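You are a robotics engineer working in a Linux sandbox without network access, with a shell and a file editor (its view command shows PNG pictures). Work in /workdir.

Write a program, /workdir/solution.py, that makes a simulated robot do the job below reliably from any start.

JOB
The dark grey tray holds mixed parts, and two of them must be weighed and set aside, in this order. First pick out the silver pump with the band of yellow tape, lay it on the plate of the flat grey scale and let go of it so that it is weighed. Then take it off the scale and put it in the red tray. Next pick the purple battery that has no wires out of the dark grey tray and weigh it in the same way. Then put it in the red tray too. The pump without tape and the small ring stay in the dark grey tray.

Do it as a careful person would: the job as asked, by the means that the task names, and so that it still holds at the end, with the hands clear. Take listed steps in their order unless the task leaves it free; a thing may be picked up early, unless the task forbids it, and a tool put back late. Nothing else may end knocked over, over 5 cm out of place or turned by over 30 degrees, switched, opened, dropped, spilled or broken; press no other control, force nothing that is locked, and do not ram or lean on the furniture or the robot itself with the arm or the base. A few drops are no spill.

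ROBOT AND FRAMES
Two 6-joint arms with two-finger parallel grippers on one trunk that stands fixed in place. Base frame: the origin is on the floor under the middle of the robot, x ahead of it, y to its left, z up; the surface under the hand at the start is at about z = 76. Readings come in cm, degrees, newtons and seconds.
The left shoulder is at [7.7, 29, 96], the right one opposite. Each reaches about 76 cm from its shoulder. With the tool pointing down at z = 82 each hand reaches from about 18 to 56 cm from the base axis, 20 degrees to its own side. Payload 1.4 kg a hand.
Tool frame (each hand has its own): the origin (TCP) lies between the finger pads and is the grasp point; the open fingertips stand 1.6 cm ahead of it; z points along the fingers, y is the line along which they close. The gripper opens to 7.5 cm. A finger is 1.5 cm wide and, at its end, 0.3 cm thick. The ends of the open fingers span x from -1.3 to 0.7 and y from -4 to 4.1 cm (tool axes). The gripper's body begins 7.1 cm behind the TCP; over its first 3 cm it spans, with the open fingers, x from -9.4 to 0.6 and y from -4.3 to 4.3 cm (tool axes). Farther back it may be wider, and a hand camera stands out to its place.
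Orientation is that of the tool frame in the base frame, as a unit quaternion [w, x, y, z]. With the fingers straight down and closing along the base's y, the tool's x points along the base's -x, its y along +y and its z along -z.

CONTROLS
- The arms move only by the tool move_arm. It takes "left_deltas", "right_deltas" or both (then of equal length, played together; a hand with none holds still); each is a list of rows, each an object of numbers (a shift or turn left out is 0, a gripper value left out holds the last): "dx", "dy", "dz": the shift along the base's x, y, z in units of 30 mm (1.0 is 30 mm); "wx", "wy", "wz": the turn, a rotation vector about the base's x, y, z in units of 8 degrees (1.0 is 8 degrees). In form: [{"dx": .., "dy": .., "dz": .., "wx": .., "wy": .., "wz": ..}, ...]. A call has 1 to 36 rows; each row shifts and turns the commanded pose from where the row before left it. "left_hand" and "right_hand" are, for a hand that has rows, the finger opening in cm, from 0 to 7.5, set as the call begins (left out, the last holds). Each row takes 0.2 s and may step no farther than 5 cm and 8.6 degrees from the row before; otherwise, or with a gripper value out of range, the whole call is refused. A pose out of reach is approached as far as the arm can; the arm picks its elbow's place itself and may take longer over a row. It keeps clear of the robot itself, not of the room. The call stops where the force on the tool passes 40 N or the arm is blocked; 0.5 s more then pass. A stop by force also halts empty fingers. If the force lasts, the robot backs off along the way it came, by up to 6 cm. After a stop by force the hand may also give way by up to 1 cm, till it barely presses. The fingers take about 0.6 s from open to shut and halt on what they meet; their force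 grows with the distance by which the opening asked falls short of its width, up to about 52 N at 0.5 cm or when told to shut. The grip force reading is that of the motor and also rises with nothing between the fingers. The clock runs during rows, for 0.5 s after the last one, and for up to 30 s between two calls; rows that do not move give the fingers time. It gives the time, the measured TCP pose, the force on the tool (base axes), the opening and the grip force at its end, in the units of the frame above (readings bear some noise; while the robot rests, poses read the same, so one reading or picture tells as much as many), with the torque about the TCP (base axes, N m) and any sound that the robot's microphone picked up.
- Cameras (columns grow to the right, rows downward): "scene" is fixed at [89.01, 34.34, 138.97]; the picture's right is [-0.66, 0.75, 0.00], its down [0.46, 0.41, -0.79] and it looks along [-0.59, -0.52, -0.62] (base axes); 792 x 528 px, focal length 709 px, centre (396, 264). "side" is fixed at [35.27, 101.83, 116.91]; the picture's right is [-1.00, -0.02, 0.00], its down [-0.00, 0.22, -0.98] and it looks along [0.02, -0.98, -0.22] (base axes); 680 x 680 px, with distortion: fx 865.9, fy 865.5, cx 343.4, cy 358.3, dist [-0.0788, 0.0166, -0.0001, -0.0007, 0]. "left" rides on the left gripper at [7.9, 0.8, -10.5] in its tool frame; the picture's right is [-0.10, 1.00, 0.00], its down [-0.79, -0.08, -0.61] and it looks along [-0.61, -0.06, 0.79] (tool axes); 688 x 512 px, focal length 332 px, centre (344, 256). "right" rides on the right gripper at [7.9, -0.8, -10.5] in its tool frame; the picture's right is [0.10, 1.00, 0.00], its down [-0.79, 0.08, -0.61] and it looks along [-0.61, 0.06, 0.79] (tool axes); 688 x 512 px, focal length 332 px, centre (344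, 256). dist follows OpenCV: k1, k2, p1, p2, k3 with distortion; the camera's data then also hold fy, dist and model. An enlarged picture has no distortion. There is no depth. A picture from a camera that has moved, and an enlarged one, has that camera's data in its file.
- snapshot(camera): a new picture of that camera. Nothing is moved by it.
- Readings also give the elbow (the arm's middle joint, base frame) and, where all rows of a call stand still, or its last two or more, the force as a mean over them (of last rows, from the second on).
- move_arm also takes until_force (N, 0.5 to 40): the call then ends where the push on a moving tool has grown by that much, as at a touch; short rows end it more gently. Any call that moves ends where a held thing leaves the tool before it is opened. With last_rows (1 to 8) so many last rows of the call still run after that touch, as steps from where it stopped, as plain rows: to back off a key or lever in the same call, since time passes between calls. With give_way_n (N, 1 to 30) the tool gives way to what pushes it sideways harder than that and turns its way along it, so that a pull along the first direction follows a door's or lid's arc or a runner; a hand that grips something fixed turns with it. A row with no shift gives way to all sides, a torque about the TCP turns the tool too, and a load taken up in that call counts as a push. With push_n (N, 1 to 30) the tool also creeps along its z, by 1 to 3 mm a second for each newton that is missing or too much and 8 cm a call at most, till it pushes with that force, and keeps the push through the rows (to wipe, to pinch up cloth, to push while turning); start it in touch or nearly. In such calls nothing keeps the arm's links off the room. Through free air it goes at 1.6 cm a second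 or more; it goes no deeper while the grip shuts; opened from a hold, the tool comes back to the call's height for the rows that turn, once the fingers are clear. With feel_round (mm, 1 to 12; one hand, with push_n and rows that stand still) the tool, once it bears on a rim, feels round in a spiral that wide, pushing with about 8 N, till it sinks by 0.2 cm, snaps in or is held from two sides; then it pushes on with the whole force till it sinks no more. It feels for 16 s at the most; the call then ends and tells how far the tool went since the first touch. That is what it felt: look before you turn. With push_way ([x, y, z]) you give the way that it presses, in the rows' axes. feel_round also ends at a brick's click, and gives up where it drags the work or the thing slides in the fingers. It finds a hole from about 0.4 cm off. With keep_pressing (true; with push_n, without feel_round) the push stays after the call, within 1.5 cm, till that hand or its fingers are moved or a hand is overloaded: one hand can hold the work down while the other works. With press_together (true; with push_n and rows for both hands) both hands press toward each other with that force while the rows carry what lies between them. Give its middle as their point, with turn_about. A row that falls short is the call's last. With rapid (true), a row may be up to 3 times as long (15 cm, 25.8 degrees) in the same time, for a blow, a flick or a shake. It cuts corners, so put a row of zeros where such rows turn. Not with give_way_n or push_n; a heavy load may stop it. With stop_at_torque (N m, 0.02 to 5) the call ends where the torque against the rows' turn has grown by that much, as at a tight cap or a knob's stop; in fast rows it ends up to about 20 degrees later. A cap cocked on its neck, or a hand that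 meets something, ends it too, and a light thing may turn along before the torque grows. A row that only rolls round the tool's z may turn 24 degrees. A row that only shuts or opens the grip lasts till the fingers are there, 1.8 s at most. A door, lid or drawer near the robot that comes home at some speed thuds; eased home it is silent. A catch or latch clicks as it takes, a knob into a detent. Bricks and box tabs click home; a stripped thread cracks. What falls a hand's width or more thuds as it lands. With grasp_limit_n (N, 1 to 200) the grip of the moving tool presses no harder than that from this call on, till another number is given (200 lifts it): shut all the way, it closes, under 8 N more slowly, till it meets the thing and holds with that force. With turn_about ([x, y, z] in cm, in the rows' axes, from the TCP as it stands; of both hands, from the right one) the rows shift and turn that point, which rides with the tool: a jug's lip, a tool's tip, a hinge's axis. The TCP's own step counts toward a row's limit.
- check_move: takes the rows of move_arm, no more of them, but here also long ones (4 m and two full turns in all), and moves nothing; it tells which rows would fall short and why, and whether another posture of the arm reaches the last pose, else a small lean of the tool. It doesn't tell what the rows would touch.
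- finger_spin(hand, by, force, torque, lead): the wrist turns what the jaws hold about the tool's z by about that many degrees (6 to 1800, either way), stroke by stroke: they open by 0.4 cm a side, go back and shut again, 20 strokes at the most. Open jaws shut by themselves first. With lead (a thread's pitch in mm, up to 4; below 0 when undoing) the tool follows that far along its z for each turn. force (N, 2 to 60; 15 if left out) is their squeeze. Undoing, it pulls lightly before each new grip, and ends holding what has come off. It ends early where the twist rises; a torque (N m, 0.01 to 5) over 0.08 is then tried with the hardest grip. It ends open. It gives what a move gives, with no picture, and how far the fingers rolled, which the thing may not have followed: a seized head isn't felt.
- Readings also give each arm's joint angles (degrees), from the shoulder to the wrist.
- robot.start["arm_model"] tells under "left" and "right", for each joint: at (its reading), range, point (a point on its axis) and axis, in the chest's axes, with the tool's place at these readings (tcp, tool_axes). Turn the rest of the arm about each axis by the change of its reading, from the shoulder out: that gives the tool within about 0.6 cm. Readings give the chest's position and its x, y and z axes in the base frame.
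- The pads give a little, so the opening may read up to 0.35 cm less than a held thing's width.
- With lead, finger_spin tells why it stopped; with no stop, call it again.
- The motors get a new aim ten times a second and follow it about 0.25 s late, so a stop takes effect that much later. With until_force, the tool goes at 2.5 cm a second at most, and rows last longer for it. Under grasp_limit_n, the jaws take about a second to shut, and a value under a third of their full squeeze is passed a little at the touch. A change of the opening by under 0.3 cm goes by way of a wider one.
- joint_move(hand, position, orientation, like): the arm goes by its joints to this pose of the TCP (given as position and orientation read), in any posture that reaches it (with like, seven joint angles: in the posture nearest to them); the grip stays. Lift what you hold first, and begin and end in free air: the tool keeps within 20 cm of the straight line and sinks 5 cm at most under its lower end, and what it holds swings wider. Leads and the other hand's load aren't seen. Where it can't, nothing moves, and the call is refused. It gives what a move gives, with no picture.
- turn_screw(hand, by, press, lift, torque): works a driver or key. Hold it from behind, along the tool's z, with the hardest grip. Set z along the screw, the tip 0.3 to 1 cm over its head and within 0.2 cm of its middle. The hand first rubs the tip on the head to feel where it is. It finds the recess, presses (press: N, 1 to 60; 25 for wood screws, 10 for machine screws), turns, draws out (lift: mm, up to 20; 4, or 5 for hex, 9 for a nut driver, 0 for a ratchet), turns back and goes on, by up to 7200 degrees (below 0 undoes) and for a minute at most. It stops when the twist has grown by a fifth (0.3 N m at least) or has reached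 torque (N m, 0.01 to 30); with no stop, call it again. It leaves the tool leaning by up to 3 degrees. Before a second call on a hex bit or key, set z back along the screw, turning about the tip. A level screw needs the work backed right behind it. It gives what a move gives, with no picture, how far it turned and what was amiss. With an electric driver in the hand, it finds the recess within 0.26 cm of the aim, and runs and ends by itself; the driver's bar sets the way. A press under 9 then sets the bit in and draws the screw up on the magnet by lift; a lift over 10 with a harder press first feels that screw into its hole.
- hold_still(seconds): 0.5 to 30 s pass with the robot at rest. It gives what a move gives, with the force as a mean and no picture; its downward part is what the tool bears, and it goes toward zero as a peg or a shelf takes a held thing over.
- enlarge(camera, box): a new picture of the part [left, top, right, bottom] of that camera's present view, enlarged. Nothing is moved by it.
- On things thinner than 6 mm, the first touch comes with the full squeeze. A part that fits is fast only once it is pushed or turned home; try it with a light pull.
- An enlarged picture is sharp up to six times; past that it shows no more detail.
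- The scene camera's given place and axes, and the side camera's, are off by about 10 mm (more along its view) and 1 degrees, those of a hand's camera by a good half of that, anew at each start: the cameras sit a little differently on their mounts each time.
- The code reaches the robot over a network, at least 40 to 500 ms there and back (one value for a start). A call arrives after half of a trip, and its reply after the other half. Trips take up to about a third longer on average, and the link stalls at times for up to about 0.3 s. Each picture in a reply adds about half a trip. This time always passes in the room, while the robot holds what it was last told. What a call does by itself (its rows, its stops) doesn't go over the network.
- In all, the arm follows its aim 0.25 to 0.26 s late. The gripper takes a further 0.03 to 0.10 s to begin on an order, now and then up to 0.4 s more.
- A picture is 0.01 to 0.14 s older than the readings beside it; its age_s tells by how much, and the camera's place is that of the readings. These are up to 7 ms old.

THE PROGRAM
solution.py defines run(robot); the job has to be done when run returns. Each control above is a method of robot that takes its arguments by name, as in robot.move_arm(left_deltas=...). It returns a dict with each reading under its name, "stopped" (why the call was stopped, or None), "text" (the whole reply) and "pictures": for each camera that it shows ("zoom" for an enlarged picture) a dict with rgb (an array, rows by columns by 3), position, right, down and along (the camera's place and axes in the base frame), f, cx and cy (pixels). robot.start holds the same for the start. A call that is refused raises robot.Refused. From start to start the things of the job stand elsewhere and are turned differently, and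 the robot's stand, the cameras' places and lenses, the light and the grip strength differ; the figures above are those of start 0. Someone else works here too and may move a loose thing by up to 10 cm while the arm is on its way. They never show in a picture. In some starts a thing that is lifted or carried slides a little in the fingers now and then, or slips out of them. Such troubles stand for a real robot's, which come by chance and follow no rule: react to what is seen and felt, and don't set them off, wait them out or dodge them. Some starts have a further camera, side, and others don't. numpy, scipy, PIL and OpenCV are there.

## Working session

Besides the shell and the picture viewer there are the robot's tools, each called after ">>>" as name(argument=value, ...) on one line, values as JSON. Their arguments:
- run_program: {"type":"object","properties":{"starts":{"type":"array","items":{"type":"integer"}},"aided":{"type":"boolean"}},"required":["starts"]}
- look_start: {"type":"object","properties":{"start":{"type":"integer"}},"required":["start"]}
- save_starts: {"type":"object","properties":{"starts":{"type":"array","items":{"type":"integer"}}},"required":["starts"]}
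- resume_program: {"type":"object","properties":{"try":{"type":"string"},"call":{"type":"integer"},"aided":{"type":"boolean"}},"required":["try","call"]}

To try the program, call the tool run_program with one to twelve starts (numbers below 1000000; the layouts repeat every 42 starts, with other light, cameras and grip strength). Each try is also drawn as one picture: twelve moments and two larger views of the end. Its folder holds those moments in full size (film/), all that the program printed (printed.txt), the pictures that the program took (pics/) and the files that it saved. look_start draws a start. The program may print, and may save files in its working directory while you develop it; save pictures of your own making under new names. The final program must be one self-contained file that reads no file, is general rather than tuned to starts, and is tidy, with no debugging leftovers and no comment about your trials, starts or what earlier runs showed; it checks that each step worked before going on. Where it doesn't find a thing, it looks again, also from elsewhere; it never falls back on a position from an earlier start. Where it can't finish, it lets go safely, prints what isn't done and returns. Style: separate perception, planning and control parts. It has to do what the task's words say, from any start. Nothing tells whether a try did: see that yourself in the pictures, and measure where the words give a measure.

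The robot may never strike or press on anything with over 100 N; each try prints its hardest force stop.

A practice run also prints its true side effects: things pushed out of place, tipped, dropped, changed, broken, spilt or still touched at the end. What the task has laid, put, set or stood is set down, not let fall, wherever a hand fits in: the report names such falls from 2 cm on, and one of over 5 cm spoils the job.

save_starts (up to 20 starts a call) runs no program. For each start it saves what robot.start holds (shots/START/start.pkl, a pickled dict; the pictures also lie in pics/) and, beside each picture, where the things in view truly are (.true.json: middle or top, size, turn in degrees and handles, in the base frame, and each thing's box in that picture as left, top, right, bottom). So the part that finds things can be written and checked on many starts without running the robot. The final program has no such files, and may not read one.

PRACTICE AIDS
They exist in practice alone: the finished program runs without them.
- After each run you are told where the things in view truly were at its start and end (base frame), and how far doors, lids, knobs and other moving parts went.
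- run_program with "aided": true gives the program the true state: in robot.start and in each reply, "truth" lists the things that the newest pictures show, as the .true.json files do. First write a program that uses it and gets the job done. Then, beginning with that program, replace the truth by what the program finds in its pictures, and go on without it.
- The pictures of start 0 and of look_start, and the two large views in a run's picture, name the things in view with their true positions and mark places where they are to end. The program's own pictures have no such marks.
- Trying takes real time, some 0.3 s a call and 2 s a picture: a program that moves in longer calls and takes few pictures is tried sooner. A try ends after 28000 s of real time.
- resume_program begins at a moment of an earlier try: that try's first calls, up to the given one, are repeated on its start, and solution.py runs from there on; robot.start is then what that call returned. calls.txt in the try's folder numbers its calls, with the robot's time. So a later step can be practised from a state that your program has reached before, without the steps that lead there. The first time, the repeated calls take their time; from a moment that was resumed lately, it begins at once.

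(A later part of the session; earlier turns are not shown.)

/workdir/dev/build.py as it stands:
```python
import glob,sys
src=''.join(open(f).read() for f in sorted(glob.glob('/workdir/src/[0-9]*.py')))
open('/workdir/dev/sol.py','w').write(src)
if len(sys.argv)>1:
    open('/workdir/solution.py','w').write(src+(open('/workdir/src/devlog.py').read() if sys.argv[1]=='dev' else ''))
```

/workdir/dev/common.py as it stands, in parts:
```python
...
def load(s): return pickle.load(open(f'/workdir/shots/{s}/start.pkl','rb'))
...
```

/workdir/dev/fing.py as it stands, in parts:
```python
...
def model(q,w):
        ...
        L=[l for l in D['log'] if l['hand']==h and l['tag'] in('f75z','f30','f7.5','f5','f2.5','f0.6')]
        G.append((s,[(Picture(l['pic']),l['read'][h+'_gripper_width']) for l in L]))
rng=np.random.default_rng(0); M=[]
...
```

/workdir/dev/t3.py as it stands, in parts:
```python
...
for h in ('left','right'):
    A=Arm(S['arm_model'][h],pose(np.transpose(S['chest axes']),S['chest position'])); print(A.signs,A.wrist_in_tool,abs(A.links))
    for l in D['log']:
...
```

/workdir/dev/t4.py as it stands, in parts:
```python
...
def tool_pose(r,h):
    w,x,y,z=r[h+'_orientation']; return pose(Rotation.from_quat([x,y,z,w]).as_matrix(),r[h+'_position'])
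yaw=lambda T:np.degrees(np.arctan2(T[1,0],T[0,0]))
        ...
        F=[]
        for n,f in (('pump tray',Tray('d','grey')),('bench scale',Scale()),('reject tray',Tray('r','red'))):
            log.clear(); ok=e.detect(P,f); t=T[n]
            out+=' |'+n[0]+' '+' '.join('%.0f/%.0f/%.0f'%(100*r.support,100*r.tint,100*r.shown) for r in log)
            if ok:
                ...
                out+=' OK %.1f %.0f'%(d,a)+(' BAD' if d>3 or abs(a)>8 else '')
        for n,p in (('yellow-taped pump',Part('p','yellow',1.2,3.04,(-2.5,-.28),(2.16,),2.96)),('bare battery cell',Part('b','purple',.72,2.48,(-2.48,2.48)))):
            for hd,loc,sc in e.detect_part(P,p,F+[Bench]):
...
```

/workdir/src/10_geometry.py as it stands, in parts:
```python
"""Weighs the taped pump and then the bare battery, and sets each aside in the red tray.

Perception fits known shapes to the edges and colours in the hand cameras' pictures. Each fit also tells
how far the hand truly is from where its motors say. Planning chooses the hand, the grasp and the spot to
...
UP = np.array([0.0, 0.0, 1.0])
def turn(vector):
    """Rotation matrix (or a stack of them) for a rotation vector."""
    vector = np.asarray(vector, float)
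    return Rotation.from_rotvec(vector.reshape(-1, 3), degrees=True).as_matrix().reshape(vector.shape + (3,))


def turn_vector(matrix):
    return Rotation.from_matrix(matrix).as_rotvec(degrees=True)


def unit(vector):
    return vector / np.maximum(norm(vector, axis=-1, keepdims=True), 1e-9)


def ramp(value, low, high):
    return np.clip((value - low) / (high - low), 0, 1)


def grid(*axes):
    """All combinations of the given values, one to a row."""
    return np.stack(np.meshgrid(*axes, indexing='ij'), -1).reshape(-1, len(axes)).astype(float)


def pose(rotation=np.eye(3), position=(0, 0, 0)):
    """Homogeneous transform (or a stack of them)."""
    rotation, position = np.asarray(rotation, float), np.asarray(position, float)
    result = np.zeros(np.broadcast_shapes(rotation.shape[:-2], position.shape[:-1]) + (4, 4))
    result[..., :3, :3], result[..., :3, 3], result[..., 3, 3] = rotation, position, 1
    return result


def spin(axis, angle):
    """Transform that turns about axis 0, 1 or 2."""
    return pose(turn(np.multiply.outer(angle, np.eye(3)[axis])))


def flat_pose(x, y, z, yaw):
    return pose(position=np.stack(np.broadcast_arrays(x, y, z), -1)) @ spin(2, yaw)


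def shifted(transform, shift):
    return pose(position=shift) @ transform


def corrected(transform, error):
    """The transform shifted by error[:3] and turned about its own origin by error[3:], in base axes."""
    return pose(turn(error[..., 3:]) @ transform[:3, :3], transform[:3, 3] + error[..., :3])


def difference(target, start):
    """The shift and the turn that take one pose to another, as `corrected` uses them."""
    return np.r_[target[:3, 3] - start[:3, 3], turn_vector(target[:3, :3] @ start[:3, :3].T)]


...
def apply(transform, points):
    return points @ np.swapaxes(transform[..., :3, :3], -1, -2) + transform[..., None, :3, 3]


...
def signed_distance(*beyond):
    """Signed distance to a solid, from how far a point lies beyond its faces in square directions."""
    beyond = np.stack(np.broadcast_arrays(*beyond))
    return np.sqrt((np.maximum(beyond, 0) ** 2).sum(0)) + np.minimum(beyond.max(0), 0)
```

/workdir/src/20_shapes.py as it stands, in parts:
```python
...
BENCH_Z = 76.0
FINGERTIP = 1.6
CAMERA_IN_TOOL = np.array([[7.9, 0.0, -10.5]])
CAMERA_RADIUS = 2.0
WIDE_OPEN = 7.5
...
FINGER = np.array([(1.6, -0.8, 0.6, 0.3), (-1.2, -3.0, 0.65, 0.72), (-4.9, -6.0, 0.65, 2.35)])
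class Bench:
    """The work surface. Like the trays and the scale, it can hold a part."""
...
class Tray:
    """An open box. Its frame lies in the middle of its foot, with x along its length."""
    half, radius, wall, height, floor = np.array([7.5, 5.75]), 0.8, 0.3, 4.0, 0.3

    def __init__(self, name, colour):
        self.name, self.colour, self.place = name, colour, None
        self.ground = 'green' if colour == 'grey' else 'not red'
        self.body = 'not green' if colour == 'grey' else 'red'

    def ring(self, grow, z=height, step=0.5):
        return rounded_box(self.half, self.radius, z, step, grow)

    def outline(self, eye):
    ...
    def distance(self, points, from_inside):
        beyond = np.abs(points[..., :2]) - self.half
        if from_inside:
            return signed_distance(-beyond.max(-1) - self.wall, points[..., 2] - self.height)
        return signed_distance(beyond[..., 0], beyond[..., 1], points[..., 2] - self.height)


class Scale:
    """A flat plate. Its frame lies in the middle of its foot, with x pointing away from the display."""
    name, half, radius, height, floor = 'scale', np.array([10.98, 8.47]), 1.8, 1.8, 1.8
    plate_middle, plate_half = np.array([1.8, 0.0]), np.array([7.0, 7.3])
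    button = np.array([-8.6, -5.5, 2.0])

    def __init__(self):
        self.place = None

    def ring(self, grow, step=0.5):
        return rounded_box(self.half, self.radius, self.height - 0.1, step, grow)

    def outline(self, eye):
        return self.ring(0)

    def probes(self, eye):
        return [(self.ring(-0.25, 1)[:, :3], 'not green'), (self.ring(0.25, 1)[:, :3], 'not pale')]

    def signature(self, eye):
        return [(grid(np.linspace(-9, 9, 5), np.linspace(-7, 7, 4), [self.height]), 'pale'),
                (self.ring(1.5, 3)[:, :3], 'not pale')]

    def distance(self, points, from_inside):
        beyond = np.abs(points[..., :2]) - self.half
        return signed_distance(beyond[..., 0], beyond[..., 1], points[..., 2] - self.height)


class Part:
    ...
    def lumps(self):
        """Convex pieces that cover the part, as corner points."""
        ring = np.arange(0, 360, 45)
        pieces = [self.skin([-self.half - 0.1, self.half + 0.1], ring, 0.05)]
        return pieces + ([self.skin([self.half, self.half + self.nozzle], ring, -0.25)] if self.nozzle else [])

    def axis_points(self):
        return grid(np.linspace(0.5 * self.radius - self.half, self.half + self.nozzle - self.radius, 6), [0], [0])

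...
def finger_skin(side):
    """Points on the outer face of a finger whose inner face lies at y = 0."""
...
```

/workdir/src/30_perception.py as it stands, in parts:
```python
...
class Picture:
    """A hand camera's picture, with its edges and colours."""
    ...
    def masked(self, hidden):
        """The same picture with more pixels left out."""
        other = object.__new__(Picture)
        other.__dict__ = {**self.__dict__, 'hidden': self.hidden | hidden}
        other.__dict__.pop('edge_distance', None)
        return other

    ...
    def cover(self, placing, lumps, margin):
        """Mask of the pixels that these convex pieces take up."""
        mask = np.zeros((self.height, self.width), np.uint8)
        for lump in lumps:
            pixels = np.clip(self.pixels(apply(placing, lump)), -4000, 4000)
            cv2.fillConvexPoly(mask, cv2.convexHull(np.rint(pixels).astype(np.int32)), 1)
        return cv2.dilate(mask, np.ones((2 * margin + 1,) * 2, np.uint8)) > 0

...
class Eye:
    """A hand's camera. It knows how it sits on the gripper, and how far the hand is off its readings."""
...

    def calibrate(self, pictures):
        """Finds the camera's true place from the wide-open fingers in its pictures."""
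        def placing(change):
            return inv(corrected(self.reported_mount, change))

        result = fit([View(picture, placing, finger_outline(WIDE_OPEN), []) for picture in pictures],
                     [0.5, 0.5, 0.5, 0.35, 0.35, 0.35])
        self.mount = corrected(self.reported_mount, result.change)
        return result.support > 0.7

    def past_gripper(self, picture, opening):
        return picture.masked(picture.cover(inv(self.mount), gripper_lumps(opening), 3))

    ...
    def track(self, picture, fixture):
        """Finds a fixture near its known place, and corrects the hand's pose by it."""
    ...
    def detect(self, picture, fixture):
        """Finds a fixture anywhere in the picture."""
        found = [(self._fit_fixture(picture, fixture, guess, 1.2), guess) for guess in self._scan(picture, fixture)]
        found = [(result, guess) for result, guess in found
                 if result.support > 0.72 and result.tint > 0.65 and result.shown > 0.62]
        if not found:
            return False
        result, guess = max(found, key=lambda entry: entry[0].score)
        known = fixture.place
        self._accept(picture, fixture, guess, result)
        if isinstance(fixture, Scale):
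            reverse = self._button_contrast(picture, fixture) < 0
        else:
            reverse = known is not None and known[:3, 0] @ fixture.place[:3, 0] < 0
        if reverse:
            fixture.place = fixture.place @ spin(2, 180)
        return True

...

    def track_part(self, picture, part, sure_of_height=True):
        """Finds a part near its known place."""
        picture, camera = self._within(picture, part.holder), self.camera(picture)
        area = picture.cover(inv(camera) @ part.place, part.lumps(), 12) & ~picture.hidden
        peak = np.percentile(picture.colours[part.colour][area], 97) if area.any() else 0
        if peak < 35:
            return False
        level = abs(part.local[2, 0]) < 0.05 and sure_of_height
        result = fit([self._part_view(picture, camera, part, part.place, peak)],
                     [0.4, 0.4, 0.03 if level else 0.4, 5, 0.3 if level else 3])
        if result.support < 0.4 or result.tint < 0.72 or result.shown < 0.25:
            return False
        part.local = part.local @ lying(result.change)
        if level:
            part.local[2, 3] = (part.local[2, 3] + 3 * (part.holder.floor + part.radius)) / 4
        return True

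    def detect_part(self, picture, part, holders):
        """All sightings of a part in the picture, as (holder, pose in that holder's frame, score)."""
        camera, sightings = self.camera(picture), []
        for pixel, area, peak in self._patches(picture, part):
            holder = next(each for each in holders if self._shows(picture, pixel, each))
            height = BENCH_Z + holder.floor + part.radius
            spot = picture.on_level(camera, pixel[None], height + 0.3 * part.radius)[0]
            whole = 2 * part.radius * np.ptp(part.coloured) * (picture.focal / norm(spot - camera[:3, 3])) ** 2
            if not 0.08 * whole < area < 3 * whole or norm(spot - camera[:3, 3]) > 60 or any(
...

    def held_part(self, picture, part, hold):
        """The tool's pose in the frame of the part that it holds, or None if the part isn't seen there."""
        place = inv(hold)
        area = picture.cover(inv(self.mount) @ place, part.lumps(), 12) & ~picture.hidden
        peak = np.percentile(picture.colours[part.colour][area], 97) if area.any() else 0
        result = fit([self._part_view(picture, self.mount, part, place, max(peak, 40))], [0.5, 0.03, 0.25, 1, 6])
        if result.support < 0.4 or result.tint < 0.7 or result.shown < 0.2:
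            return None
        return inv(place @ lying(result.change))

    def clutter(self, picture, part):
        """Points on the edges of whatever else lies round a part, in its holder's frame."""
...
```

```bash
cd /workdir/src; cat > 40_planning.py <<'EOF'
# ======================================================================================================
# Planning
# ======================================================================================================

DOWN = pose(np.diag([-1.0, 1.0, -1.0]))
BEAM_FRONT, BEAM_TOP = 16.5, 89.5
STRAIGHTEST_ELBOW = 15.0
FINGER_GAPS = np.array([0.25, 0.4, 0.55, 0.75])
PITCHES = np.arange(0, 36, 5)

Grasp = namedtuple('Grasp', 'hand hold approach opening')


class Arm:
    """The kinematics of one arm: a turning base, three pitch joints and a two-joint wrist."""

    def __init__(self, model, chest):
        moving = [k for k, (low, high) in enumerate(model['range']) if high > low]
        self.low, self.high = np.array(model['range'])[moving].T
        self.low[2] = STRAIGHTEST_ELBOW
        self.rest = np.array(model['at'])[moving]
        self.points = points = apply(chest, np.array(model['point'])[moving])
        self.axes = axes = unit(np.array(model['axis'])[moving] @ chest[:3, :3].T)
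        self.rest_tool = tool = chest @ pose(np.transpose(model['tool_axes']), model['tcp'])
        wrist = points[5] + axes[5] * ((points[4] - points[5]) @ axes[5])
        self.base, self.wrist_in_tool = points[0], apply(inv(tool), wrist[None])[0]
        outward = unit((wrist - self.base) * [1, 1, 0])
        across, plane = np.cross(UP, outward), outward + 1j * UP
        hinge = np.cross(tool[:3, 2], across)
        chain = (np.vstack([points[1:4], wrist]) - self.base) @ plane
        self.shoulder, self.links = chain[0], np.diff(chain)
        self.hand_link = self.links[2] / (hinge @ plane)
        self.signs = np.sign([axes[0, 2], *(axes[1:4] @ -across), axes[4] @ hinge, axes[5] @ tool[:3, 2]])
        self.rest_angles = self._angles(tool)

    def _angles(self, tools):
        """Angles between the links. Places in the arm's upright plane are complex numbers."""
        wrist = tools[..., :3, :3] @ self.wrist_in_tool + tools[..., :3, 3] - self.base
        outward = unit(wrist * [1, 1, 0])
        across, plane = np.cross(UP, outward), outward + 1j * UP
        hinge = unit(np.cross(tools[..., :3, 2], across))
        hand = self.hand_link * (hinge * plane).sum(-1)
        span = (wrist * plane).sum(-1) - hand - self.shoulder
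        upper, fore, length = abs(self.links[0]), abs(self.links[1]), abs(span)
        cosine = (upper ** 2 + length ** 2 - fore ** 2) / (2 * upper * length)
        upper_way = np.angle(span) + np.arccos(np.clip(cosine, -1, 1))
        fore_way = np.angle(span - upper * np.exp(1j * upper_way))
        return np.degrees(np.stack([
            np.arctan2(outward[..., 1], outward[..., 0]), upper_way, fore_way - upper_way, np.angle(hand) - fore_way,
            np.arcsin(np.clip((tools[..., :3, 2] * across).sum(-1), -1, 1)),
            np.arctan2((tools[..., :3, 1] * hinge).sum(-1), -(tools[..., :3, 0] * hinge).sum(-1))], -1))

    def joints(self, tools):
        return self.rest + self.signs * (self._angles(tools) - self.rest_angles)

    def tools(self, joints):
        result = self.rest_tool
        for k in reversed(range(len(self.axes))):
            about = pose(turn(np.multiply.outer(joints[..., k] - self.rest[k], self.axes[k])), self.points[k])
            result = about @ pose(position=-self.points[k]) @ result
        return result

    def strain(self, tools):
        """A cost that is 0 well within reach and infinite out of it."""
        joints = self.joints(tools)
        margin = np.minimum(joints - self.low, self.high - joints)
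        return np.where(margin.min(-1) < 8, np.inf, (ramp(-margin, -33, -8) ** 2).sum(-1))

    def path(self, start, end, level, stride):
        """Poses from start to end along a straight line of the joints, arching up to the given level."""
        ends = np.clip(self.joints(np.stack([start, end])), self.low, self.high)
        share = np.linspace(0, 1, 200)[:, None]
        line = self.tools(ends[0] + share * (ends[1] - ends[0]))
        line = corrected(line, (1 - share) * difference(start, line[0]) + share * difference(end, line[-1]))
        run = np.r_[0, np.cumsum(norm(np.diff(line[:, :2, 3], axis=0), axis=1))]
        arch = np.minimum(start[2, 3] + 2 * run, end[2, 3] + 2 * (run[-1] - run))
        line[:, 2, 3] = np.maximum(np.linspace(start[2, 3], end[2, 3], len(line)), np.minimum(arch, level))
        steps = difference(line[1:], line[:-1])
        effort = np.r_[0, np.cumsum(np.maximum(norm(steps[:, :3], axis=1), norm(steps[:, 3:], axis=1) / 2.2))]
        count = int(effort[-1] / stride) + 1
        return [*line[np.searchsorted(effort, effort[-1] * np.arange(1, count) / count)], end]


def pinch(clearance, enough):
    """A cost that grows as a clearance shrinks."""
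    return 2.5 * np.maximum(enough - clearance, 0) ** 2


def body_cost(tools):
    """The cost of the camera or the gripper's body coming near the bench or the robot's own beam."""
    camera = apply(tools, CAMERA_IN_TOOL)[..., 0, :]
    body = apply(tools, grid([0.6, -9.4], [-5, 5], [-6]))
    lowest = np.minimum(camera[..., 2] - CAMERA_RADIUS, body[..., 2].min(-1)) - BENCH_Z
    off_beam = signed_distance(camera[..., 0] - BEAM_FRONT, camera[..., 2] - BEAM_TOP) - CAMERA_RADIUS
    return np.where((off_beam < 1) | (lowest < 3), np.inf, 0.1 * pinch(lowest, 6) + 0.1 * pinch(off_beam, 4))


def lift_way(tool):
    """The step that raises the tool by 1 cm without moving it across its fingers."""
    way = UP - tool[2, 1] * tool[:3, 1]
    return way / way[2]


def hold_poses(part, flip, offset, pitch, roll=0.0):
    """Tool poses in a lying part's frame, with the fingers as deep as the floor allows at that roll."""
    pitched, rolled = np.radians(pitch), np.radians(np.abs(roll))
    depth = (part.radius - (part.radius + 0.3) * np.sin(rolled)) / np.cos(rolled)
    beyond = (depth - FINGER[0, 2] * np.sin(pitched)) / np.cos(pitched)
    return flat_pose(offset, 0, 0, flip) @ spin(1, -pitch) @ DOWN @ flat_pose(0, 0, beyond - FINGERTIP, 0)


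class Planner:
    """Chooses views, grasps and spots by their cost in reach and clearance."""

    def __init__(self, hands, scene):
        self.hands, self.scene = hands, scene

    def view(self, point, distance, side, in_use):
        """The hand and the tool pose for a steep look at a point, preferably from `side` degrees round."""
        pitch, swing, above, stretch = grid(np.arange(-15, 41, 5), np.arange(-60, 61, 20), [8, 13, 18], [1, 1.15, 1.3]).T
        sight = np.c_[0 * above, -np.sin(np.radians(above)), np.cos(np.radians(above))]
        choices = []
        for hand in self.hands:
            bearing = np.degrees(np.arctan2(*(point - hand.arm.base)[1::-1]))
            tools = shifted(spin(2, bearing + swing) @ spin(1, -pitch) @ DOWN, point)
            tools = tools @ pose(position=-apply(hand.eye.mount, (distance * stretch)[:, None] * sight))
            ray = unit(point - apply(tools, CAMERA_IN_TOOL)[:, 0])
            cost = (hand.strain(tools) + 6 * (1 + ray[:, 2]) + (stretch - 1) + 0.01 * np.abs(above - 18)
                    + 0.01 * np.abs(swing - side) + 0.4 * (hand is not in_use)
                    + np.where(tools[:, 2, 3] < BENCH_Z + 10.5, np.inf, 0))
            if hand.load or not in_use.load:
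                choices.append((cost.min(), hand, tools[cost.argmin()]))
        cost, hand, tool = min(choices, key=lambda choice: choice[0])
        return (hand, tool) if np.isfinite(cost) else (None, None)

    def clearance(self, points, part, holder):
        """How far points lie from everything but the part itself."""
        distances = [each.distance(apply(inv(each.place), points), each is holder) for each in self.scene.fixtures
                     if each.place is not None and (each is not holder or isinstance(each, Tray))]
        distances += [other.distance(apply(inv(other.place), points)) for other in self.scene.parts
                      if other is not part and other.holder is holder]
        return np.min(distances + [np.full(points.shape[:-1], 9.0)], 0)

    def finger_costs(self, tools, part, holder, gaps, clutter=()):
        """The cost of each finger standing open by each of the gaps, by finger and gap."""
        costs = []
        for side in (1, -1):
            for gap in gaps:
                points = apply(tools, finger_skin(side) + [0, side * (part.radius + gap), 0])
                cost = pinch(self.clearance(points, part, holder).min(-1), 0.7) + pinch(gap, 0.7)
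                if len(clutter):
                    local = apply(inv(holder.place), points)
                    near = cKDTree(clutter).query(local[..., :2], k=[3], distance_upper_bound=3)[0][..., 0]
                    near = np.where(local[..., 2] < holder.floor + 2.6, near, 3).min(-1)
                    cost = cost + 0.6 * pinch(near, 0.8)
                costs.append(cost)
        return np.reshape(costs, (2, len(gaps)) + tools.shape[:-2])

    def spots(self, part, goal):
        """The places where the part can lie on the goal, and their costs."""
        x, y, yaw = grid(np.arange(-4.8, 4.9, 1.2), np.arange(-4.8, 4.9, 1.2), np.arange(0, 360, 15)).T
        middle = goal.plate_middle if isinstance(goal, Scale) else np.zeros(2)
        local = flat_pose(middle[0] + x, middle[1] + y, goal.floor + part.radius, yaw)
        ends = apply(local, part.axis_points())
        if isinstance(goal, Scale):
            margin = (goal.plate_half - np.abs(ends[..., :2] - middle)).min((1, 2)) - part.radius
            cost = np.where(margin < 1.2, np.inf, 0.03 * pinch(margin, 4))
        else:
            margin = self.clearance(apply(goal.place, ends), part, goal).min(1) - part.radius
            cost = np.where(margin < 0.5, np.inf, 0.25 * pinch(margin, 1.8))
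            if part is not self.scene.parts[-1]:
                cost = cost + 0.3 * (1 - ramp(np.abs(ends[..., 1].mean(1)), 0, 1.2)) + 0.2 * np.abs(local[:, 1, 0])
        return goal.place @ local[np.isfinite(cost)], cost[np.isfinite(cost)]

    def layings(self, hand, part, goal, hold, spots):
        """The tool poses that lay a held part on the spots with some roll, and their costs, by spot and roll."""
        rolls = np.array([0, -8, 8, -16, 16])
        tools = spots[:, None] @ spin(0, rolls) @ hold
        cost = np.maximum(hand.strain(tools), hand.strain(shifted(tools, 6 * UP))) + (rolls / 16) ** 2 * 0.7
        if isinstance(goal, Tray):
            near = np.isfinite(cost)
            cost[near] += self.finger_costs(tools[near], part, goal, [0.3]).sum((0, 1)) - 2 * pinch(0.3, 0.7)
        return tools, cost

    def later_costs(self, part, goal, spots):
        """For each spot on the scale, the cost of going on from there to the red tray."""
        least = np.full(len(spots), 9.0)
        if goal is self.scene.scale:
            last_spots, last_costs = self.spots(part, self.scene.target)
            for hand in self.hands:
                for flip, pitch in grid([0, 180], PITCHES[1::2]):
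                    hold = hold_poses(part, flip, 0, pitch)
                    onward = self.layings(hand, part, self.scene.target, hold, last_spots)[1] + last_costs[:, None]
                    cost = np.maximum(hand.strain(spots @ hold), hand.strain(shifted(spots @ hold, 6 * UP)))
                    least = np.minimum(least, cost + 0.4 * (pitch / 35) ** 2 + onward.min(initial=np.inf))
        return least - least.min(initial=9.0)

    def grasp(self, part, goal, clutter):
        """The best grasp for taking the part to the goal, or None."""
        flip, pitch, offset, roll = grid([0, 180], PITCHES, np.linspace(-1, 1, 5), np.arange(-15, 16, 5)).T
        holds = hold_poses(part, flip, offset, pitch, roll)
        tools = part.place @ spin(0, roll) @ holds
        fingers = self.finger_costs(tools, part, part.holder, FINGER_GAPS, clutter)
        comfort = fingers.min(1).sum(0) + 0.3 * offset ** 2 + 0.4 * (pitch / 35) ** 2 + 0.5 * (roll / 15) ** 2
        spots, spot_costs = self.spots(part, goal)
        spot_costs = spot_costs + self.later_costs(part, goal, spots)
        choices = []
        for hand in self.hands:
            cost = comfort + np.maximum(hand.strain(tools), hand.strain(shifted(tools, 6 * UP)))
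            for kind in grid([0, 180], PITCHES):
                alike = (flip == kind[0]) & (pitch == kind[1])
                if np.isfinite(cost[alike]).any():
                    onward = self.layings(hand, part, goal, hold_poses(part, kind[0], 0, kind[1]), spots)[1]
                    cost[alike] += (onward + spot_costs[:, None]).min(initial=np.inf)
            choices.append((cost.min(), hand, cost.argmin()))
        cost, hand, k = min(choices, key=lambda choice: choice[0])
        if not np.isfinite(cost):
            return None
        gaps = FINGER_GAPS[fingers[:, :, k].argmin(1)]
        approach = spin(0, roll[k]) @ holds[k] @ flat_pose(0, (gaps[0] - gaps[1]) / 2, 0, 0)
        return Grasp(hand, holds[k], approach, 2 * part.radius + gaps.sum())

    def laying(self, hand, part, goal):
        """The part's pose in the goal's frame, rolled as the hand should hold it on laying it there, or None."""
        spots, spot_costs = self.spots(part, goal)
        tools, cost = self.layings(hand, part, goal, hand.hold, spots)
        cost = cost + (spot_costs + self.later_costs(part, goal, spots))[:, None]
        cost = cost + 0.002 * norm(difference(tools, hand.place)[..., 3:], axis=-1)
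        if not np.isfinite(cost).any():
            return None
        return inv(goal.place) @ tools[np.unravel_index(cost.argmin(), cost.shape)] @ inv(hand.hold)


EOF
python3 - <<'EOF'
import re
p='/workdir/src/10_geometry.py'
s=open(p).read()
s=s.replace('''def turn_vector(matrix):
    return Rotation.from_matrix(matrix).as_rotvec(degrees=True)
''','''def turn_vector(matrix):
    return Rotation.from_matrix(matrix.reshape(-1, 3, 3)).as_rotvec(degrees=True).reshape(matrix.shape[:-1])
''')
s=s.replace('''    return pose(turn(error[..., 3:]) @ transform[:3, :3], transform[:3, 3] + error[..., :3])
''','''    return pose(turn(error[..., 3:]) @ transform[..., :3, :3], transform[..., :3, 3] + error[..., :3])
''')
s=s.replace('''    return np.r_[target[:3, 3] - start[:3, 3], turn_vector(target[:3, :3] @ start[:3, :3].T)]
''','''    rotation = target[..., :3, :3] @ np.swapaxes(start[..., :3, :3], -1, -2)
    return np.concatenate([target[..., :3, 3] - start[..., :3, 3], turn_vector(rotation)], -1)
''')
open(p,'w').write(s)
EOF
cat > 50_control.py <<'EOF'
# ======================================================================================================
# Control
# ======================================================================================================

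ROW_UNITS = np.array([3.0, 3.0, 3.0, 8.0, 8.0, 8.0])
MOST_ROWS = 36
TRAVEL_LEVEL = BENCH_Z + 10.5
CARRY_HEIGHT = 6.0
GRIP_FORCE = 35.0
WEIGHING_TIME = 2.5
ATTEMPTS = 8
SURVEY_POINTS = [(47, -24), (47, 6), (34, 32), (33, -32), (56, -30), (46, 28), (34, 0), (58, -4), (46, -42)]


class Setback(Exception):
    """A step didn't work, and may be tried anew."""


class Stuck(Exception):
    """The job can't go on."""


class Scene:
    """What is known about the things of the job."""

    def __init__(self):
        self.source, self.scale, self.target = Tray('dark grey tray', 'grey'), Scale(), Tray('red tray', 'red')
        self.fixtures = [self.source, self.scale, self.target]
        self.parts = [Part('taped pump', 'yellow', 1.2, 3.04, (-2.5, -0.28), (2.16,), 2.96),
                      Part('bare battery', 'purple', 0.72, 2.48, (-2.48, 2.48))]


class Hand:
    """One arm with its gripper and camera. Targets are true poses; the eye tells how the readings differ."""

    def __init__(self, robot, name):
        self.robot, self.name = robot, name
        start = robot.start
        self.arm = Arm(start['arm_model'][name], pose(np.transpose(start['chest axes']), start['chest position']))
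        self._note(start)
        self.command = self.read
        self.eye = Eye(self.read, Picture(start['pictures'][name]))
        self.load = self.hold = None

    def _note(self, reply):
        w, x, y, z = reply[self.name + '_orientation']
        self.read = pose(Rotation.from_quat([x, y, z, w]).as_matrix(), reply[self.name + '_position'])
        self.width = reply[self.name + '_gripper_width']

    @property
    def place(self):
        return corrected(self.read, self.eye.error)

    def aim(self, targets):
        """The readings that go with true poses."""
        return corrected(targets, -self.eye.error)

    def strain(self, targets):
        return self.arm.strain(self.aim(targets)) + body_cost(targets)

    def snapshot(self):
        return Picture(self.robot.snapshot(camera=self.name)['pictures'][self.name])

    def look(self):
        """A new picture, without the gripper and what it holds."""
        picture = self.eye.past_gripper(self.snapshot(), self.width)
        if self.load:
            return picture.masked(picture.cover(inv(self.hold @ self.eye.mount), self.load.lumps(), 8))
        return picture

    def follow(self, commands, opening=None, **options):
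        """Plays commanded poses, one to a row."""
        if opening is not None:
            options[self.name + '_hand'] = float(min(opening, WIDE_OPEN))
        commands = np.array([self.command, *commands, commands[-1]])
        rows = [dict(zip(('dx', 'dy', 'dz', 'wx', 'wy', 'wz'), row.tolist()))
                for row in difference(commands[1:], commands[:-1]) / ROW_UNITS]
        for first in range(0, len(rows), MOST_ROWS):
            reply = self.robot.move_arm(**{self.name + '_deltas': rows[first:first + MOST_ROWS]}, **options)
            self._note(reply)
            if reply['stopped']:
                self.command = self.read
                raise Setback(reply['stopped'])
        self.command = commands[-1]

    def travel(self, target, opening=None, level=TRAVEL_LEVEL):
        """A long move through free air."""
        self.follow(self.arm.path(self.command, self.aim(target), level, 2.2 if self.load else 3.2), opening)

    def shift(self, change, stride=1.0):
        """A straight move by this shift and turn."""
        count = int(max(norm(change[:3]), norm(change[3:]) / 3) / stride) + 1
        self.follow(corrected(self.command, np.outer(np.arange(1, count + 1) / count, change)))

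    def nudge(self, target):
        """A short move by what still lacks, which makes up for the joints' sag and friction."""
        self.shift(difference(target, self.place))

    def rise(self, height):
        """Straight up between whatever stands round the fingers, till the TCP is this high."""
        way = lift_way(self.place)
        self.shift(np.r_[way * max(height - corrected(self.command, self.eye.error)[2, 3], 0), 0, 0, 0], 1.2)

    def touch_down(self, target, feel):
        """Goes a little past the target, and on in short steps till the floor holds the hand back."""
        way = lift_way(target)
        self.nudge(shifted(target, -0.25 * way))
        for _ in range(feel):
            before = self.read[2, 3]
            self.shift(np.r_[-0.35 * way, 0, 0, 0])
            if before - self.read[2, 3] < 0.17:
                return

    def set_fingers(self, opening):
        self.follow([self.command] * 5, opening, grasp_limit_n=GRIP_FORCE)

    def grips(self, part):
        return -0.5 < self.width - 2 * part.radius < 0.35

    def park(self):
        side = np.sign(self.arm.base[1])
        self.travel(shifted(DOWN, [27, 41 * side, 98]), None if self.load else WIDE_OPEN)


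class Job:
    def __init__(self, robot):
        self.robot, self.scene = robot, Scene()
        self.hands = [Hand(robot, 'left'), Hand(robot, 'right')]
        self.hand = self.hands[1]
        self.planner = Planner(self.hands, self.scene)
        self.open_steps = [(part, goal) for part in self.scene.parts for goal in (self.scene.scale, self.scene.target)]

    def work(self):
        for hand in self.hands:
            hand.park()
            hand.eye.calibrate([Picture(self.robot.start['pictures'][hand.name]), hand.snapshot()])
        for fixture in reversed(self.scene.fixtures):
            self.find(fixture)
        while self.open_steps:
            self.deliver(*self.open_steps[0])
            del self.open_steps[0]

    def use(self, hand):
        """Only one hand at a time is over the work."""
        if hand is not self.hand:
            self.hand.park()
            self.hand = hand

    # ---- looking ----

    def look_at(self, point, distance, side=0):
        """A picture of a point on the bench, or None if no hand can take one."""
        hand, tool = self.planner.view(np.r_[point[:2], BENCH_Z + 1], distance, side, self.hand)
        if hand is None:
            return None
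        self.use(hand)
        hand.travel(tool, None if hand.load else WIDE_OPEN)
        return hand.look()

    def inspect(self, fixture, side=0):
        """A picture with the fixture in its middle, or None if the fixture isn't about where it was."""
        for _ in range(3):
            before = fixture.place[:3, 3]
            picture = self.look_at(before, fixture.viewing_distance, side)
            if picture is None or not self.hand.eye.detect(picture, fixture):
                return None
            if norm(fixture.place[:3, 3] - before) < 5:
                return picture
        return None

    def find(self, fixture, side=0):
        """Looks for a fixture where it was last seen, and then all over the bench."""
        if fixture.place is not None:
            for turn_of_view in (side, side + 40, side - 40):
                if picture := self.inspect(fixture, turn_of_view):
                    return picture
        nearby = [] if fixture.place is None else list(fixture.place[:2, 3] + grid([-8, 8], [-9, 9]))
        for point in nearby + SURVEY_POINTS:
            picture = self.look_at(point, 33)
            if picture is None:
                continue
            for other in self.scene.fixtures:
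                if other.place is None and other is not fixture:
                    self.hand.eye.detect(picture, other)
            if self.hand.eye.detect(picture, fixture) and (picture := self.inspect(fixture, side)):
                return picture
        raise Stuck(f'the {fixture.name} was not found')

    def spot(self, picture, part, expected, within):
        """Takes the sighting nearest to the expected point for the part."""
        sightings = [(norm((holder.place @ local)[:2, 3] - expected[:2]), holder, local) for holder, local, _
                     in self.hand.eye.detect_part(picture, part, self.scene.fixtures + [Bench])]
        sightings = [each for each in sightings if each[0] < within]
        if sightings:
            _, part.holder, part.local = min(sightings, key=lambda sighting: sighting[0])
        return bool(sightings)

    def locate(self, part):
        """Looks for a part where it should be, then from other sides and round about; gives the picture."""
        holder = part.holder or self.scene.source
        for side in (0, 40, -40):
            if holder is Bench:
                picture = self.look_at(part.place[:2, 3], Tray.viewing_distance, side)
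                for fixture in self.scene.fixtures if picture else []:
                    self.hand.eye.track(picture, fixture)
            else:
                picture = self.find(holder, side)
            expected = (part if part.holder else holder).place[:2, 3]
            if picture and self.spot(picture, part, expected, 16):
                return picture
        for point in [*(expected + grid([-7, 7], [-8, 8])), *(each.place[:2, 3] for each in self.scene.fixtures)]:
            picture = self.look_at(point, 28)
            for fixture in self.scene.fixtures if picture else []:
                self.hand.eye.track(picture, fixture)
            if picture and self.spot(picture, part, point, 12):
                return picture
        raise Stuck(f'the {part.name} was not found')

    # ---- picking and laying ----

    def deliver(self, part, goal):
        """Takes a part from wherever it lies and lays it on the goal, till it is seen to lie there."""
        picture = None
        for _ in range(ATTEMPTS):
            try:
                if not self.hand.load:
                    self.pick(part, goal, picture or self.locate(part))
                self.lay(part, goal)
                if goal is self.scene.scale:
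                    self.robot.hold_still(seconds=WEIGHING_TIME)
                picture = self.locate(part)
                if part.holder is goal and goal.bears(part):
                    return
            except Setback as setback:
                print(f'Trying anew with the {part.name}: {setback}')
                picture = None
                self.recover()
        raise Stuck(f'the {part.name} could not be handled')

    def pick(self, part, goal, picture):
        grasp = self.planner.grasp(part, goal, self.hand.eye.clutter(picture, part))
        if grasp is None:
            raise Setback('no grasp is within reach')
        self.use(grasp.hand)
        hand, holder = self.hand, part.holder
        floor = holder.place[2, 3] + holder.floor
        rim = (holder.height - holder.floor) if isinstance(holder, Tray) else 2 * part.radius

        def target(height):
            tool = part.place @ grasp.approach
            return shifted(tool, height * lift_way(tool))

        hand.travel(target(rim + 3.5), grasp.opening)
        for stage, height in enumerate([rim + 1.0, 2 * part.radius + 0.4, None]):
            for repeat in range(4):
                picture = hand.look()
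                seen = holder is not Bench and hand.eye.track(picture, holder)
                if not hand.eye.track_part(picture, part, seen):
                    raise Setback('it is not where it was')
                miss = (inv(hand.place) @ target(hand.place[2, 3] - target(0)[2, 3]))[:3, 3]
                if stage == 0 or (abs(miss[1]) < 0.17 and abs(miss[0]) < 0.5):
                    break
                hand.nudge(target(hand.place[2, 3] - target(0)[2, 3]))
            if height:
                hand.nudge(target(height))
        hand.touch_down(target(0), 2)
        hand.set_fingers(0)
        if not hand.grips(part):
            hand.set_fingers(grasp.opening)
            raise Setback('the fingers missed it')
        hand.load, hand.hold = part, grasp.hold
        hand.rise(BENCH_Z + CARRY_HEIGHT + part.radius + 0.5)
        self.check_load()

    def check_load(self):
        """Makes sure that the part is still held, and sees how it sits in the fingers."""
        hand = self.hand
        if not hand.grips(hand.load):
            raise Setback('it slipped out')
        hold = hand.eye.held_part(hand.eye.past_gripper(hand.snapshot(), hand.width), hand.load, hand.hold)
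        if hold is not None:
            hand.hold = hold

    def lay(self, part, goal):
        hand = self.hand
        for _ in range(3):
            spot = self.planner.laying(hand, part, goal)
            if spot is None:
                raise Setback(f'the {goal.name} is out of reach')
            tool = goal.place @ spot @ hand.hold
            above = shifted(tool, (CARRY_HEIGHT - goal.floor) * lift_way(tool))
            hand.travel(above, level=above[2, 3])
            self.check_load()
            if hand.eye.track(hand.look(), goal):
                break
            self.find(goal)
        else:
            raise Setback(f'the {goal.name} is not where it was')

        def target(height):
            tool = goal.place @ spot @ hand.hold
            return shifted(tool, height * lift_way(tool))

        for height in (4.6, 2.0) if isinstance(goal, Tray) else (2.0,):
            hand.nudge(target(height))
            hand.eye.track(hand.look(), goal)
        self.check_load()
        hand.touch_down(target(0), 3)
        hand.load = None
        part.holder, part.local = goal, levelled(inv(goal.place) @ hand.place @ inv(hand.hold), goal.floor + part.radius)
        hand.set_fingers(2 * part.radius + 0.7)
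        hand.rise(TRAVEL_LEVEL)

    def recover(self):
        """Brings the hand into free air, and notes where a part that slipped out has gone."""
        hand = self.hand
        if hand.load:
            hand.set_fingers(0)
            if not hand.grips(hand.load):
                part, hand.load = hand.load, None
                part.holder = Bench
                part.local = levelled(inv(Bench.place) @ hand.place @ inv(hand.hold), part.radius)
        hand.rise(BENCH_Z + CARRY_HEIGHT + 2 if hand.load else TRAVEL_LEVEL)

    def finish(self):
        self.hand.park()
        for part, goal in self.open_steps:
            print(f'Not done: laying the {part.name} on the {goal.name}.')


def run(robot):
    job = Job(robot)
    try:
        job.work()
    except (Stuck, Setback, robot.Refused) as reason:
        print(f'Stopping: {reason}')
    job.finish()
EOF
python3 - <<'EOF'
p='/workdir/src/10_geometry.py'
s=open(p).read()
s=s.replace('''def shifted(transform, shift):''','''def levelled(transform, z):
    """The pose at height z with the same heading, but neither pitch nor roll."""
    return flat_pose(*transform[:2, 3], z, np.degrees(np.arctan2(transform[1, 0], transform[0, 0])))


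def shifted(transform, shift):''')
open(p,'w').write(s)
p='/workdir/src/20_shapes.py'
s=open(p).read()
s=s.replace('''np.array([7.5, 5.75]), 0.8, 0.3, 4.0, 0.3
''','''np.array([7.5, 5.75]), 0.8, 0.3, 4.0, 0.3
    viewing_distance = 24.0
''')
s=s.replace('''    button = np.array([-8.6, -5.5, 2.0])
''','''    button = np.array([-8.6, -5.5, 2.0])
    viewing_distance = 30.0
''')
s=s.replace('''        return signed_distance(beyond[..., 0], beyond[..., 1], points[..., 2] - self.height)


class Scale:''','''        return signed_distance(beyond[..., 0], beyond[..., 1], points[..., 2] - self.height)

    def bears(self, part):
        """Whether the part lies inside, below the rim."""
        axis = apply(part.local, part.axis_points())
        return (np.abs(axis[:, :2]) < self.half).all() and axis[:, 2].max() < self.height


class Scale:''')
s=s.replace('''        return signed_distance(beyond[..., 0], beyond[..., 1], points[..., 2] - self.height)


class Part:''','''        return signed_distance(beyond[..., 0], beyond[..., 1], points[..., 2] - self.height)

    def bears(self, part):
        """Whether the part lies wholly on the plate."""
        return (np.abs(apply(part.local, part.axis_points())[:, :2] - self.plate_middle) < self.plate_half - 0.5).all()


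class Part:''')
open(p,'w').write(s)
p='/workdir/src/30_perception.py'
s=open(p).read()
s=s.replace("if result.support > 0.72 and result.tint > 0.65 and result.shown > 0.62]","if result.support > 0.8 and result.tint > 0.8 and result.shown > 0.62]")
open(p,'w').write(s)
EOF
cat > devlog.py <<'EOF'


# ---- development log ----
import pickle as _pk, time as _tm, traceback as _tb
_L = open('log.txt', 'w')
_S = dict(t=0, truth={}, n=0, shots=[], calls=[], last=None)
np.set_printoptions(precision=2, suppress=True, linewidth=220)
def _log(*a):
    print('%6.1f' % _S['t'], *a, file=_L, flush=True)
def _yaw(T): return np.degrees(np.arctan2(T[1, 0], T[0, 0]))
def _p(T): return '(%.2f %.2f %.2f y%.1f p%.1f)' % (*T[:3, 3], _yaw(T), np.degrees(np.arcsin(np.clip(T[2, 0], -1, 1))))
_N = {'dark grey tray': 'pump tray', 'red tray': 'reject tray', 'scale': 'bench scale', 'taped pump': 'yellow-taped pump', 'bare battery': 'bare battery cell'}
def _true(o):
    t = _S['truth'].get(_N.get(o.name))
    if o is Bench: return Bench.place
    if not t: return None
    if isinstance(o, Part): return flat_pose(*t['centre'], t['yaw']) @ flat_pose(-1.29 if o.nozzle else 0, 0, 0, 0)
    return flat_pose(*t['centre'][:2], BENCH_Z, t['yaw'] + 90)
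def _cmp(o, holder=None, local=None):
    T = _true(o)
    if T is None: return ''
    if isinstance(o, Part):
        H = _true(holder)
        if H is None: return ''
        if H[:3, 0] @ holder.place[:3, 0] < 0: H = H @ spin(2, 180)
        return 'TRUE ' + _p(inv(H) @ T)
    return 'TRUE ' + _p(T)
class _R:
    def __init__(s, r): s.r = r; s.start = r.start; s.Refused = r.Refused; s._t(r.start)
    def _t(s, rep):
        _S['t'] = rep.get('t', _S['t']); _S['last'] = rep
        for t in rep.get('truth') or []: _S['truth'][t['name']] = t
    def __getattr__(s, n):
        def f(**k):
            rep = getattr(s.r, n)(**k); _S['n'] += 1; s._t(rep)
            if rep.get('stopped') or 'sound' in rep.get('text', '') or 'short' in rep.get('text', ''): _log('#%d' % _S['n'], n, 'TEXT', rep['text'][:300].replace('\n', ' | '))
            return rep
        return f
def _wrap(cls, name, after):
    o = getattr(cls, name)
    def f(self, *a, **k):
        t0 = _tm.process_time(); pre = _state(self, a) if cls is Eye else None; _F.clear() if cls is Eye else None
        r = o(self, *a, **k)
        after(self, a, r, _tm.process_time() - t0)
        if pre: _S['calls'].append((name, pre, _state(self, a), _S['n'], dict(_S['truth'])))
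        return r
    setattr(cls, name, f)
def _obj(o):
    if isinstance(o, Picture): return ('pic', o.k, np.packbits(o.hidden))
    if isinstance(o, Part): return ('part', o.name, _obj(o.holder), None if o.local is None else o.local.copy())
    if isinstance(o, (Tray, Scale)) or o is Bench: return ('fix', o.name, o.place)
    if isinstance(o, list): return [_obj(x) for x in o]
    return o
def _state(e, a): return dict(eye={k: _obj(v) for k, v in e.__dict__.items()}, args=[_obj(x) for x in a])
_pi = Picture.__init__
def _pinit(self, shot):
    _pi(self, shot); self.k = len(_S['shots'])
    _S['shots'].append({**shot, 'rgb': cv2.imencode('.png', shot['rgb'])[1]})
Picture.__init__ = _pinit
_F = []
_fit = fit
def fit(*a, **k):
    r = _fit(*a, **k); _F.append('%.0f/%.0f/%.0f' % (100 * r.support, 100 * r.tint, 100 * r.shown)); return r
_wrap(Eye, 'calibrate', lambda s, a, r, t: _log('calibrate', r, _F, difference(s.mount, s.reported_mount)))
for _n in ('track', 'detect'):
    _wrap(Eye, _n, lambda s, a, r, t, _n=_n: _log(' ', _n, 'pic%d' % a[0].k, a[1].name, r, ' '.join(_F), *((_p(a[1].place), _cmp(a[1]), 'err', s.error) if r else ()), '%.1fs' % t))
_wrap(Eye, 'track_part', lambda s, a, r, t: _log('  track_part', 'pic%d' % a[0].k, r, ' '.join(_F), _p(a[1].local), _cmp(a[1], a[1].holder)))
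_wrap(Eye, 'detect_part', lambda s, a, r, t: _log('  detect_part', 'pic%d' % a[0].k, a[1].name, ' '.join(_F), *[(x[0].name, _p(x[1]), _cmp(a[1], x[0])) for x in r], '%.1fs' % t))
_wrap(Eye, 'held_part', lambda s, a, r, t: _log('  held_part', 'pic%d' % a[0].k, ' '.join(_F), None if r is None else _p(a[2] @ inv(r))))
_wrap(Eye, 'clutter', lambda s, a, r, t: _log('  clutter', len(r)))
def _ori(T):
    R = T[:3, :3] @ DOWN[:3, :3]; y, r, p = Rotation.from_matrix(R).as_euler('ZXY', degrees=True); return '[%.2f %.2f %.2f yaw%.1f roll%.1f pitch%.1f]' % (*T[:3, 3], y, r, -p)
_wrap(Planner, 'grasp', lambda s, a, r, t: _log('PLAN grasp', a[0].name, '->', a[1].name, r and (r.hand.name, _ori(r.approach), 'open %.2f' % r.opening, r.hand.arm.joints(a[0].place @ r.approach)), '%.1fs' % t))
_wrap(Planner, 'laying', lambda s, a, r, t: _log('PLAN laying', a[2].name, None if r is None else (_p(r), _ori(a[2].place @ r @ a[0].hold), a[0].arm.joints(a[2].place @ r @ a[0].hold)), '%.1fs' % t))
_wrap(Hand, 'follow', lambda s, a, r, t: _log('#%d' % _S['n'], s.name[0], len(a[0]), _ori(s.place), 'lag', difference(s.read, s.command), 'w%.2f' % s.width, 'g%.0f' % _S['last'][s.name + '_gripper_force'], 'F', np.round(_S['last'][s.name + '_wrist_force'])))
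def _enter(cls, name):
    o = getattr(cls, name)
    def f(self, *a, **k):
        _log('>', name, *[x.name if hasattr(x, 'name') else _ori(x) if getattr(x, 'shape', 0) == (4, 4) else x for x in a if not isinstance(x, Picture)])
        return o(self, *a, **k)
    setattr(cls, name, f)
for _n in ('deliver', 'pick', 'lay', 'recover', 'locate', 'find', 'look_at'): _enter(Job, _n)
for _n in ('touch_down', 'nudge', 'park'): _enter(Hand, _n)
_si = Setback.__init__
def _sinit(s, *a): _si(s, *a); _log('SETBACK', *a)
Setback.__init__ = _sinit
_run = run
def run(robot):
    try:
        _run(_R(robot))
    except Exception:
        _log(_tb.format_exc()); raise
    finally:
        _log('END'); _pk.dump(dict(shots=_S['shots'], calls=_S['calls']), open('log.pkl', 'wb'))
EOF
cd ../dev; python3 build.py dev; python3 -c "import sol"
```

```text
(no output)
```

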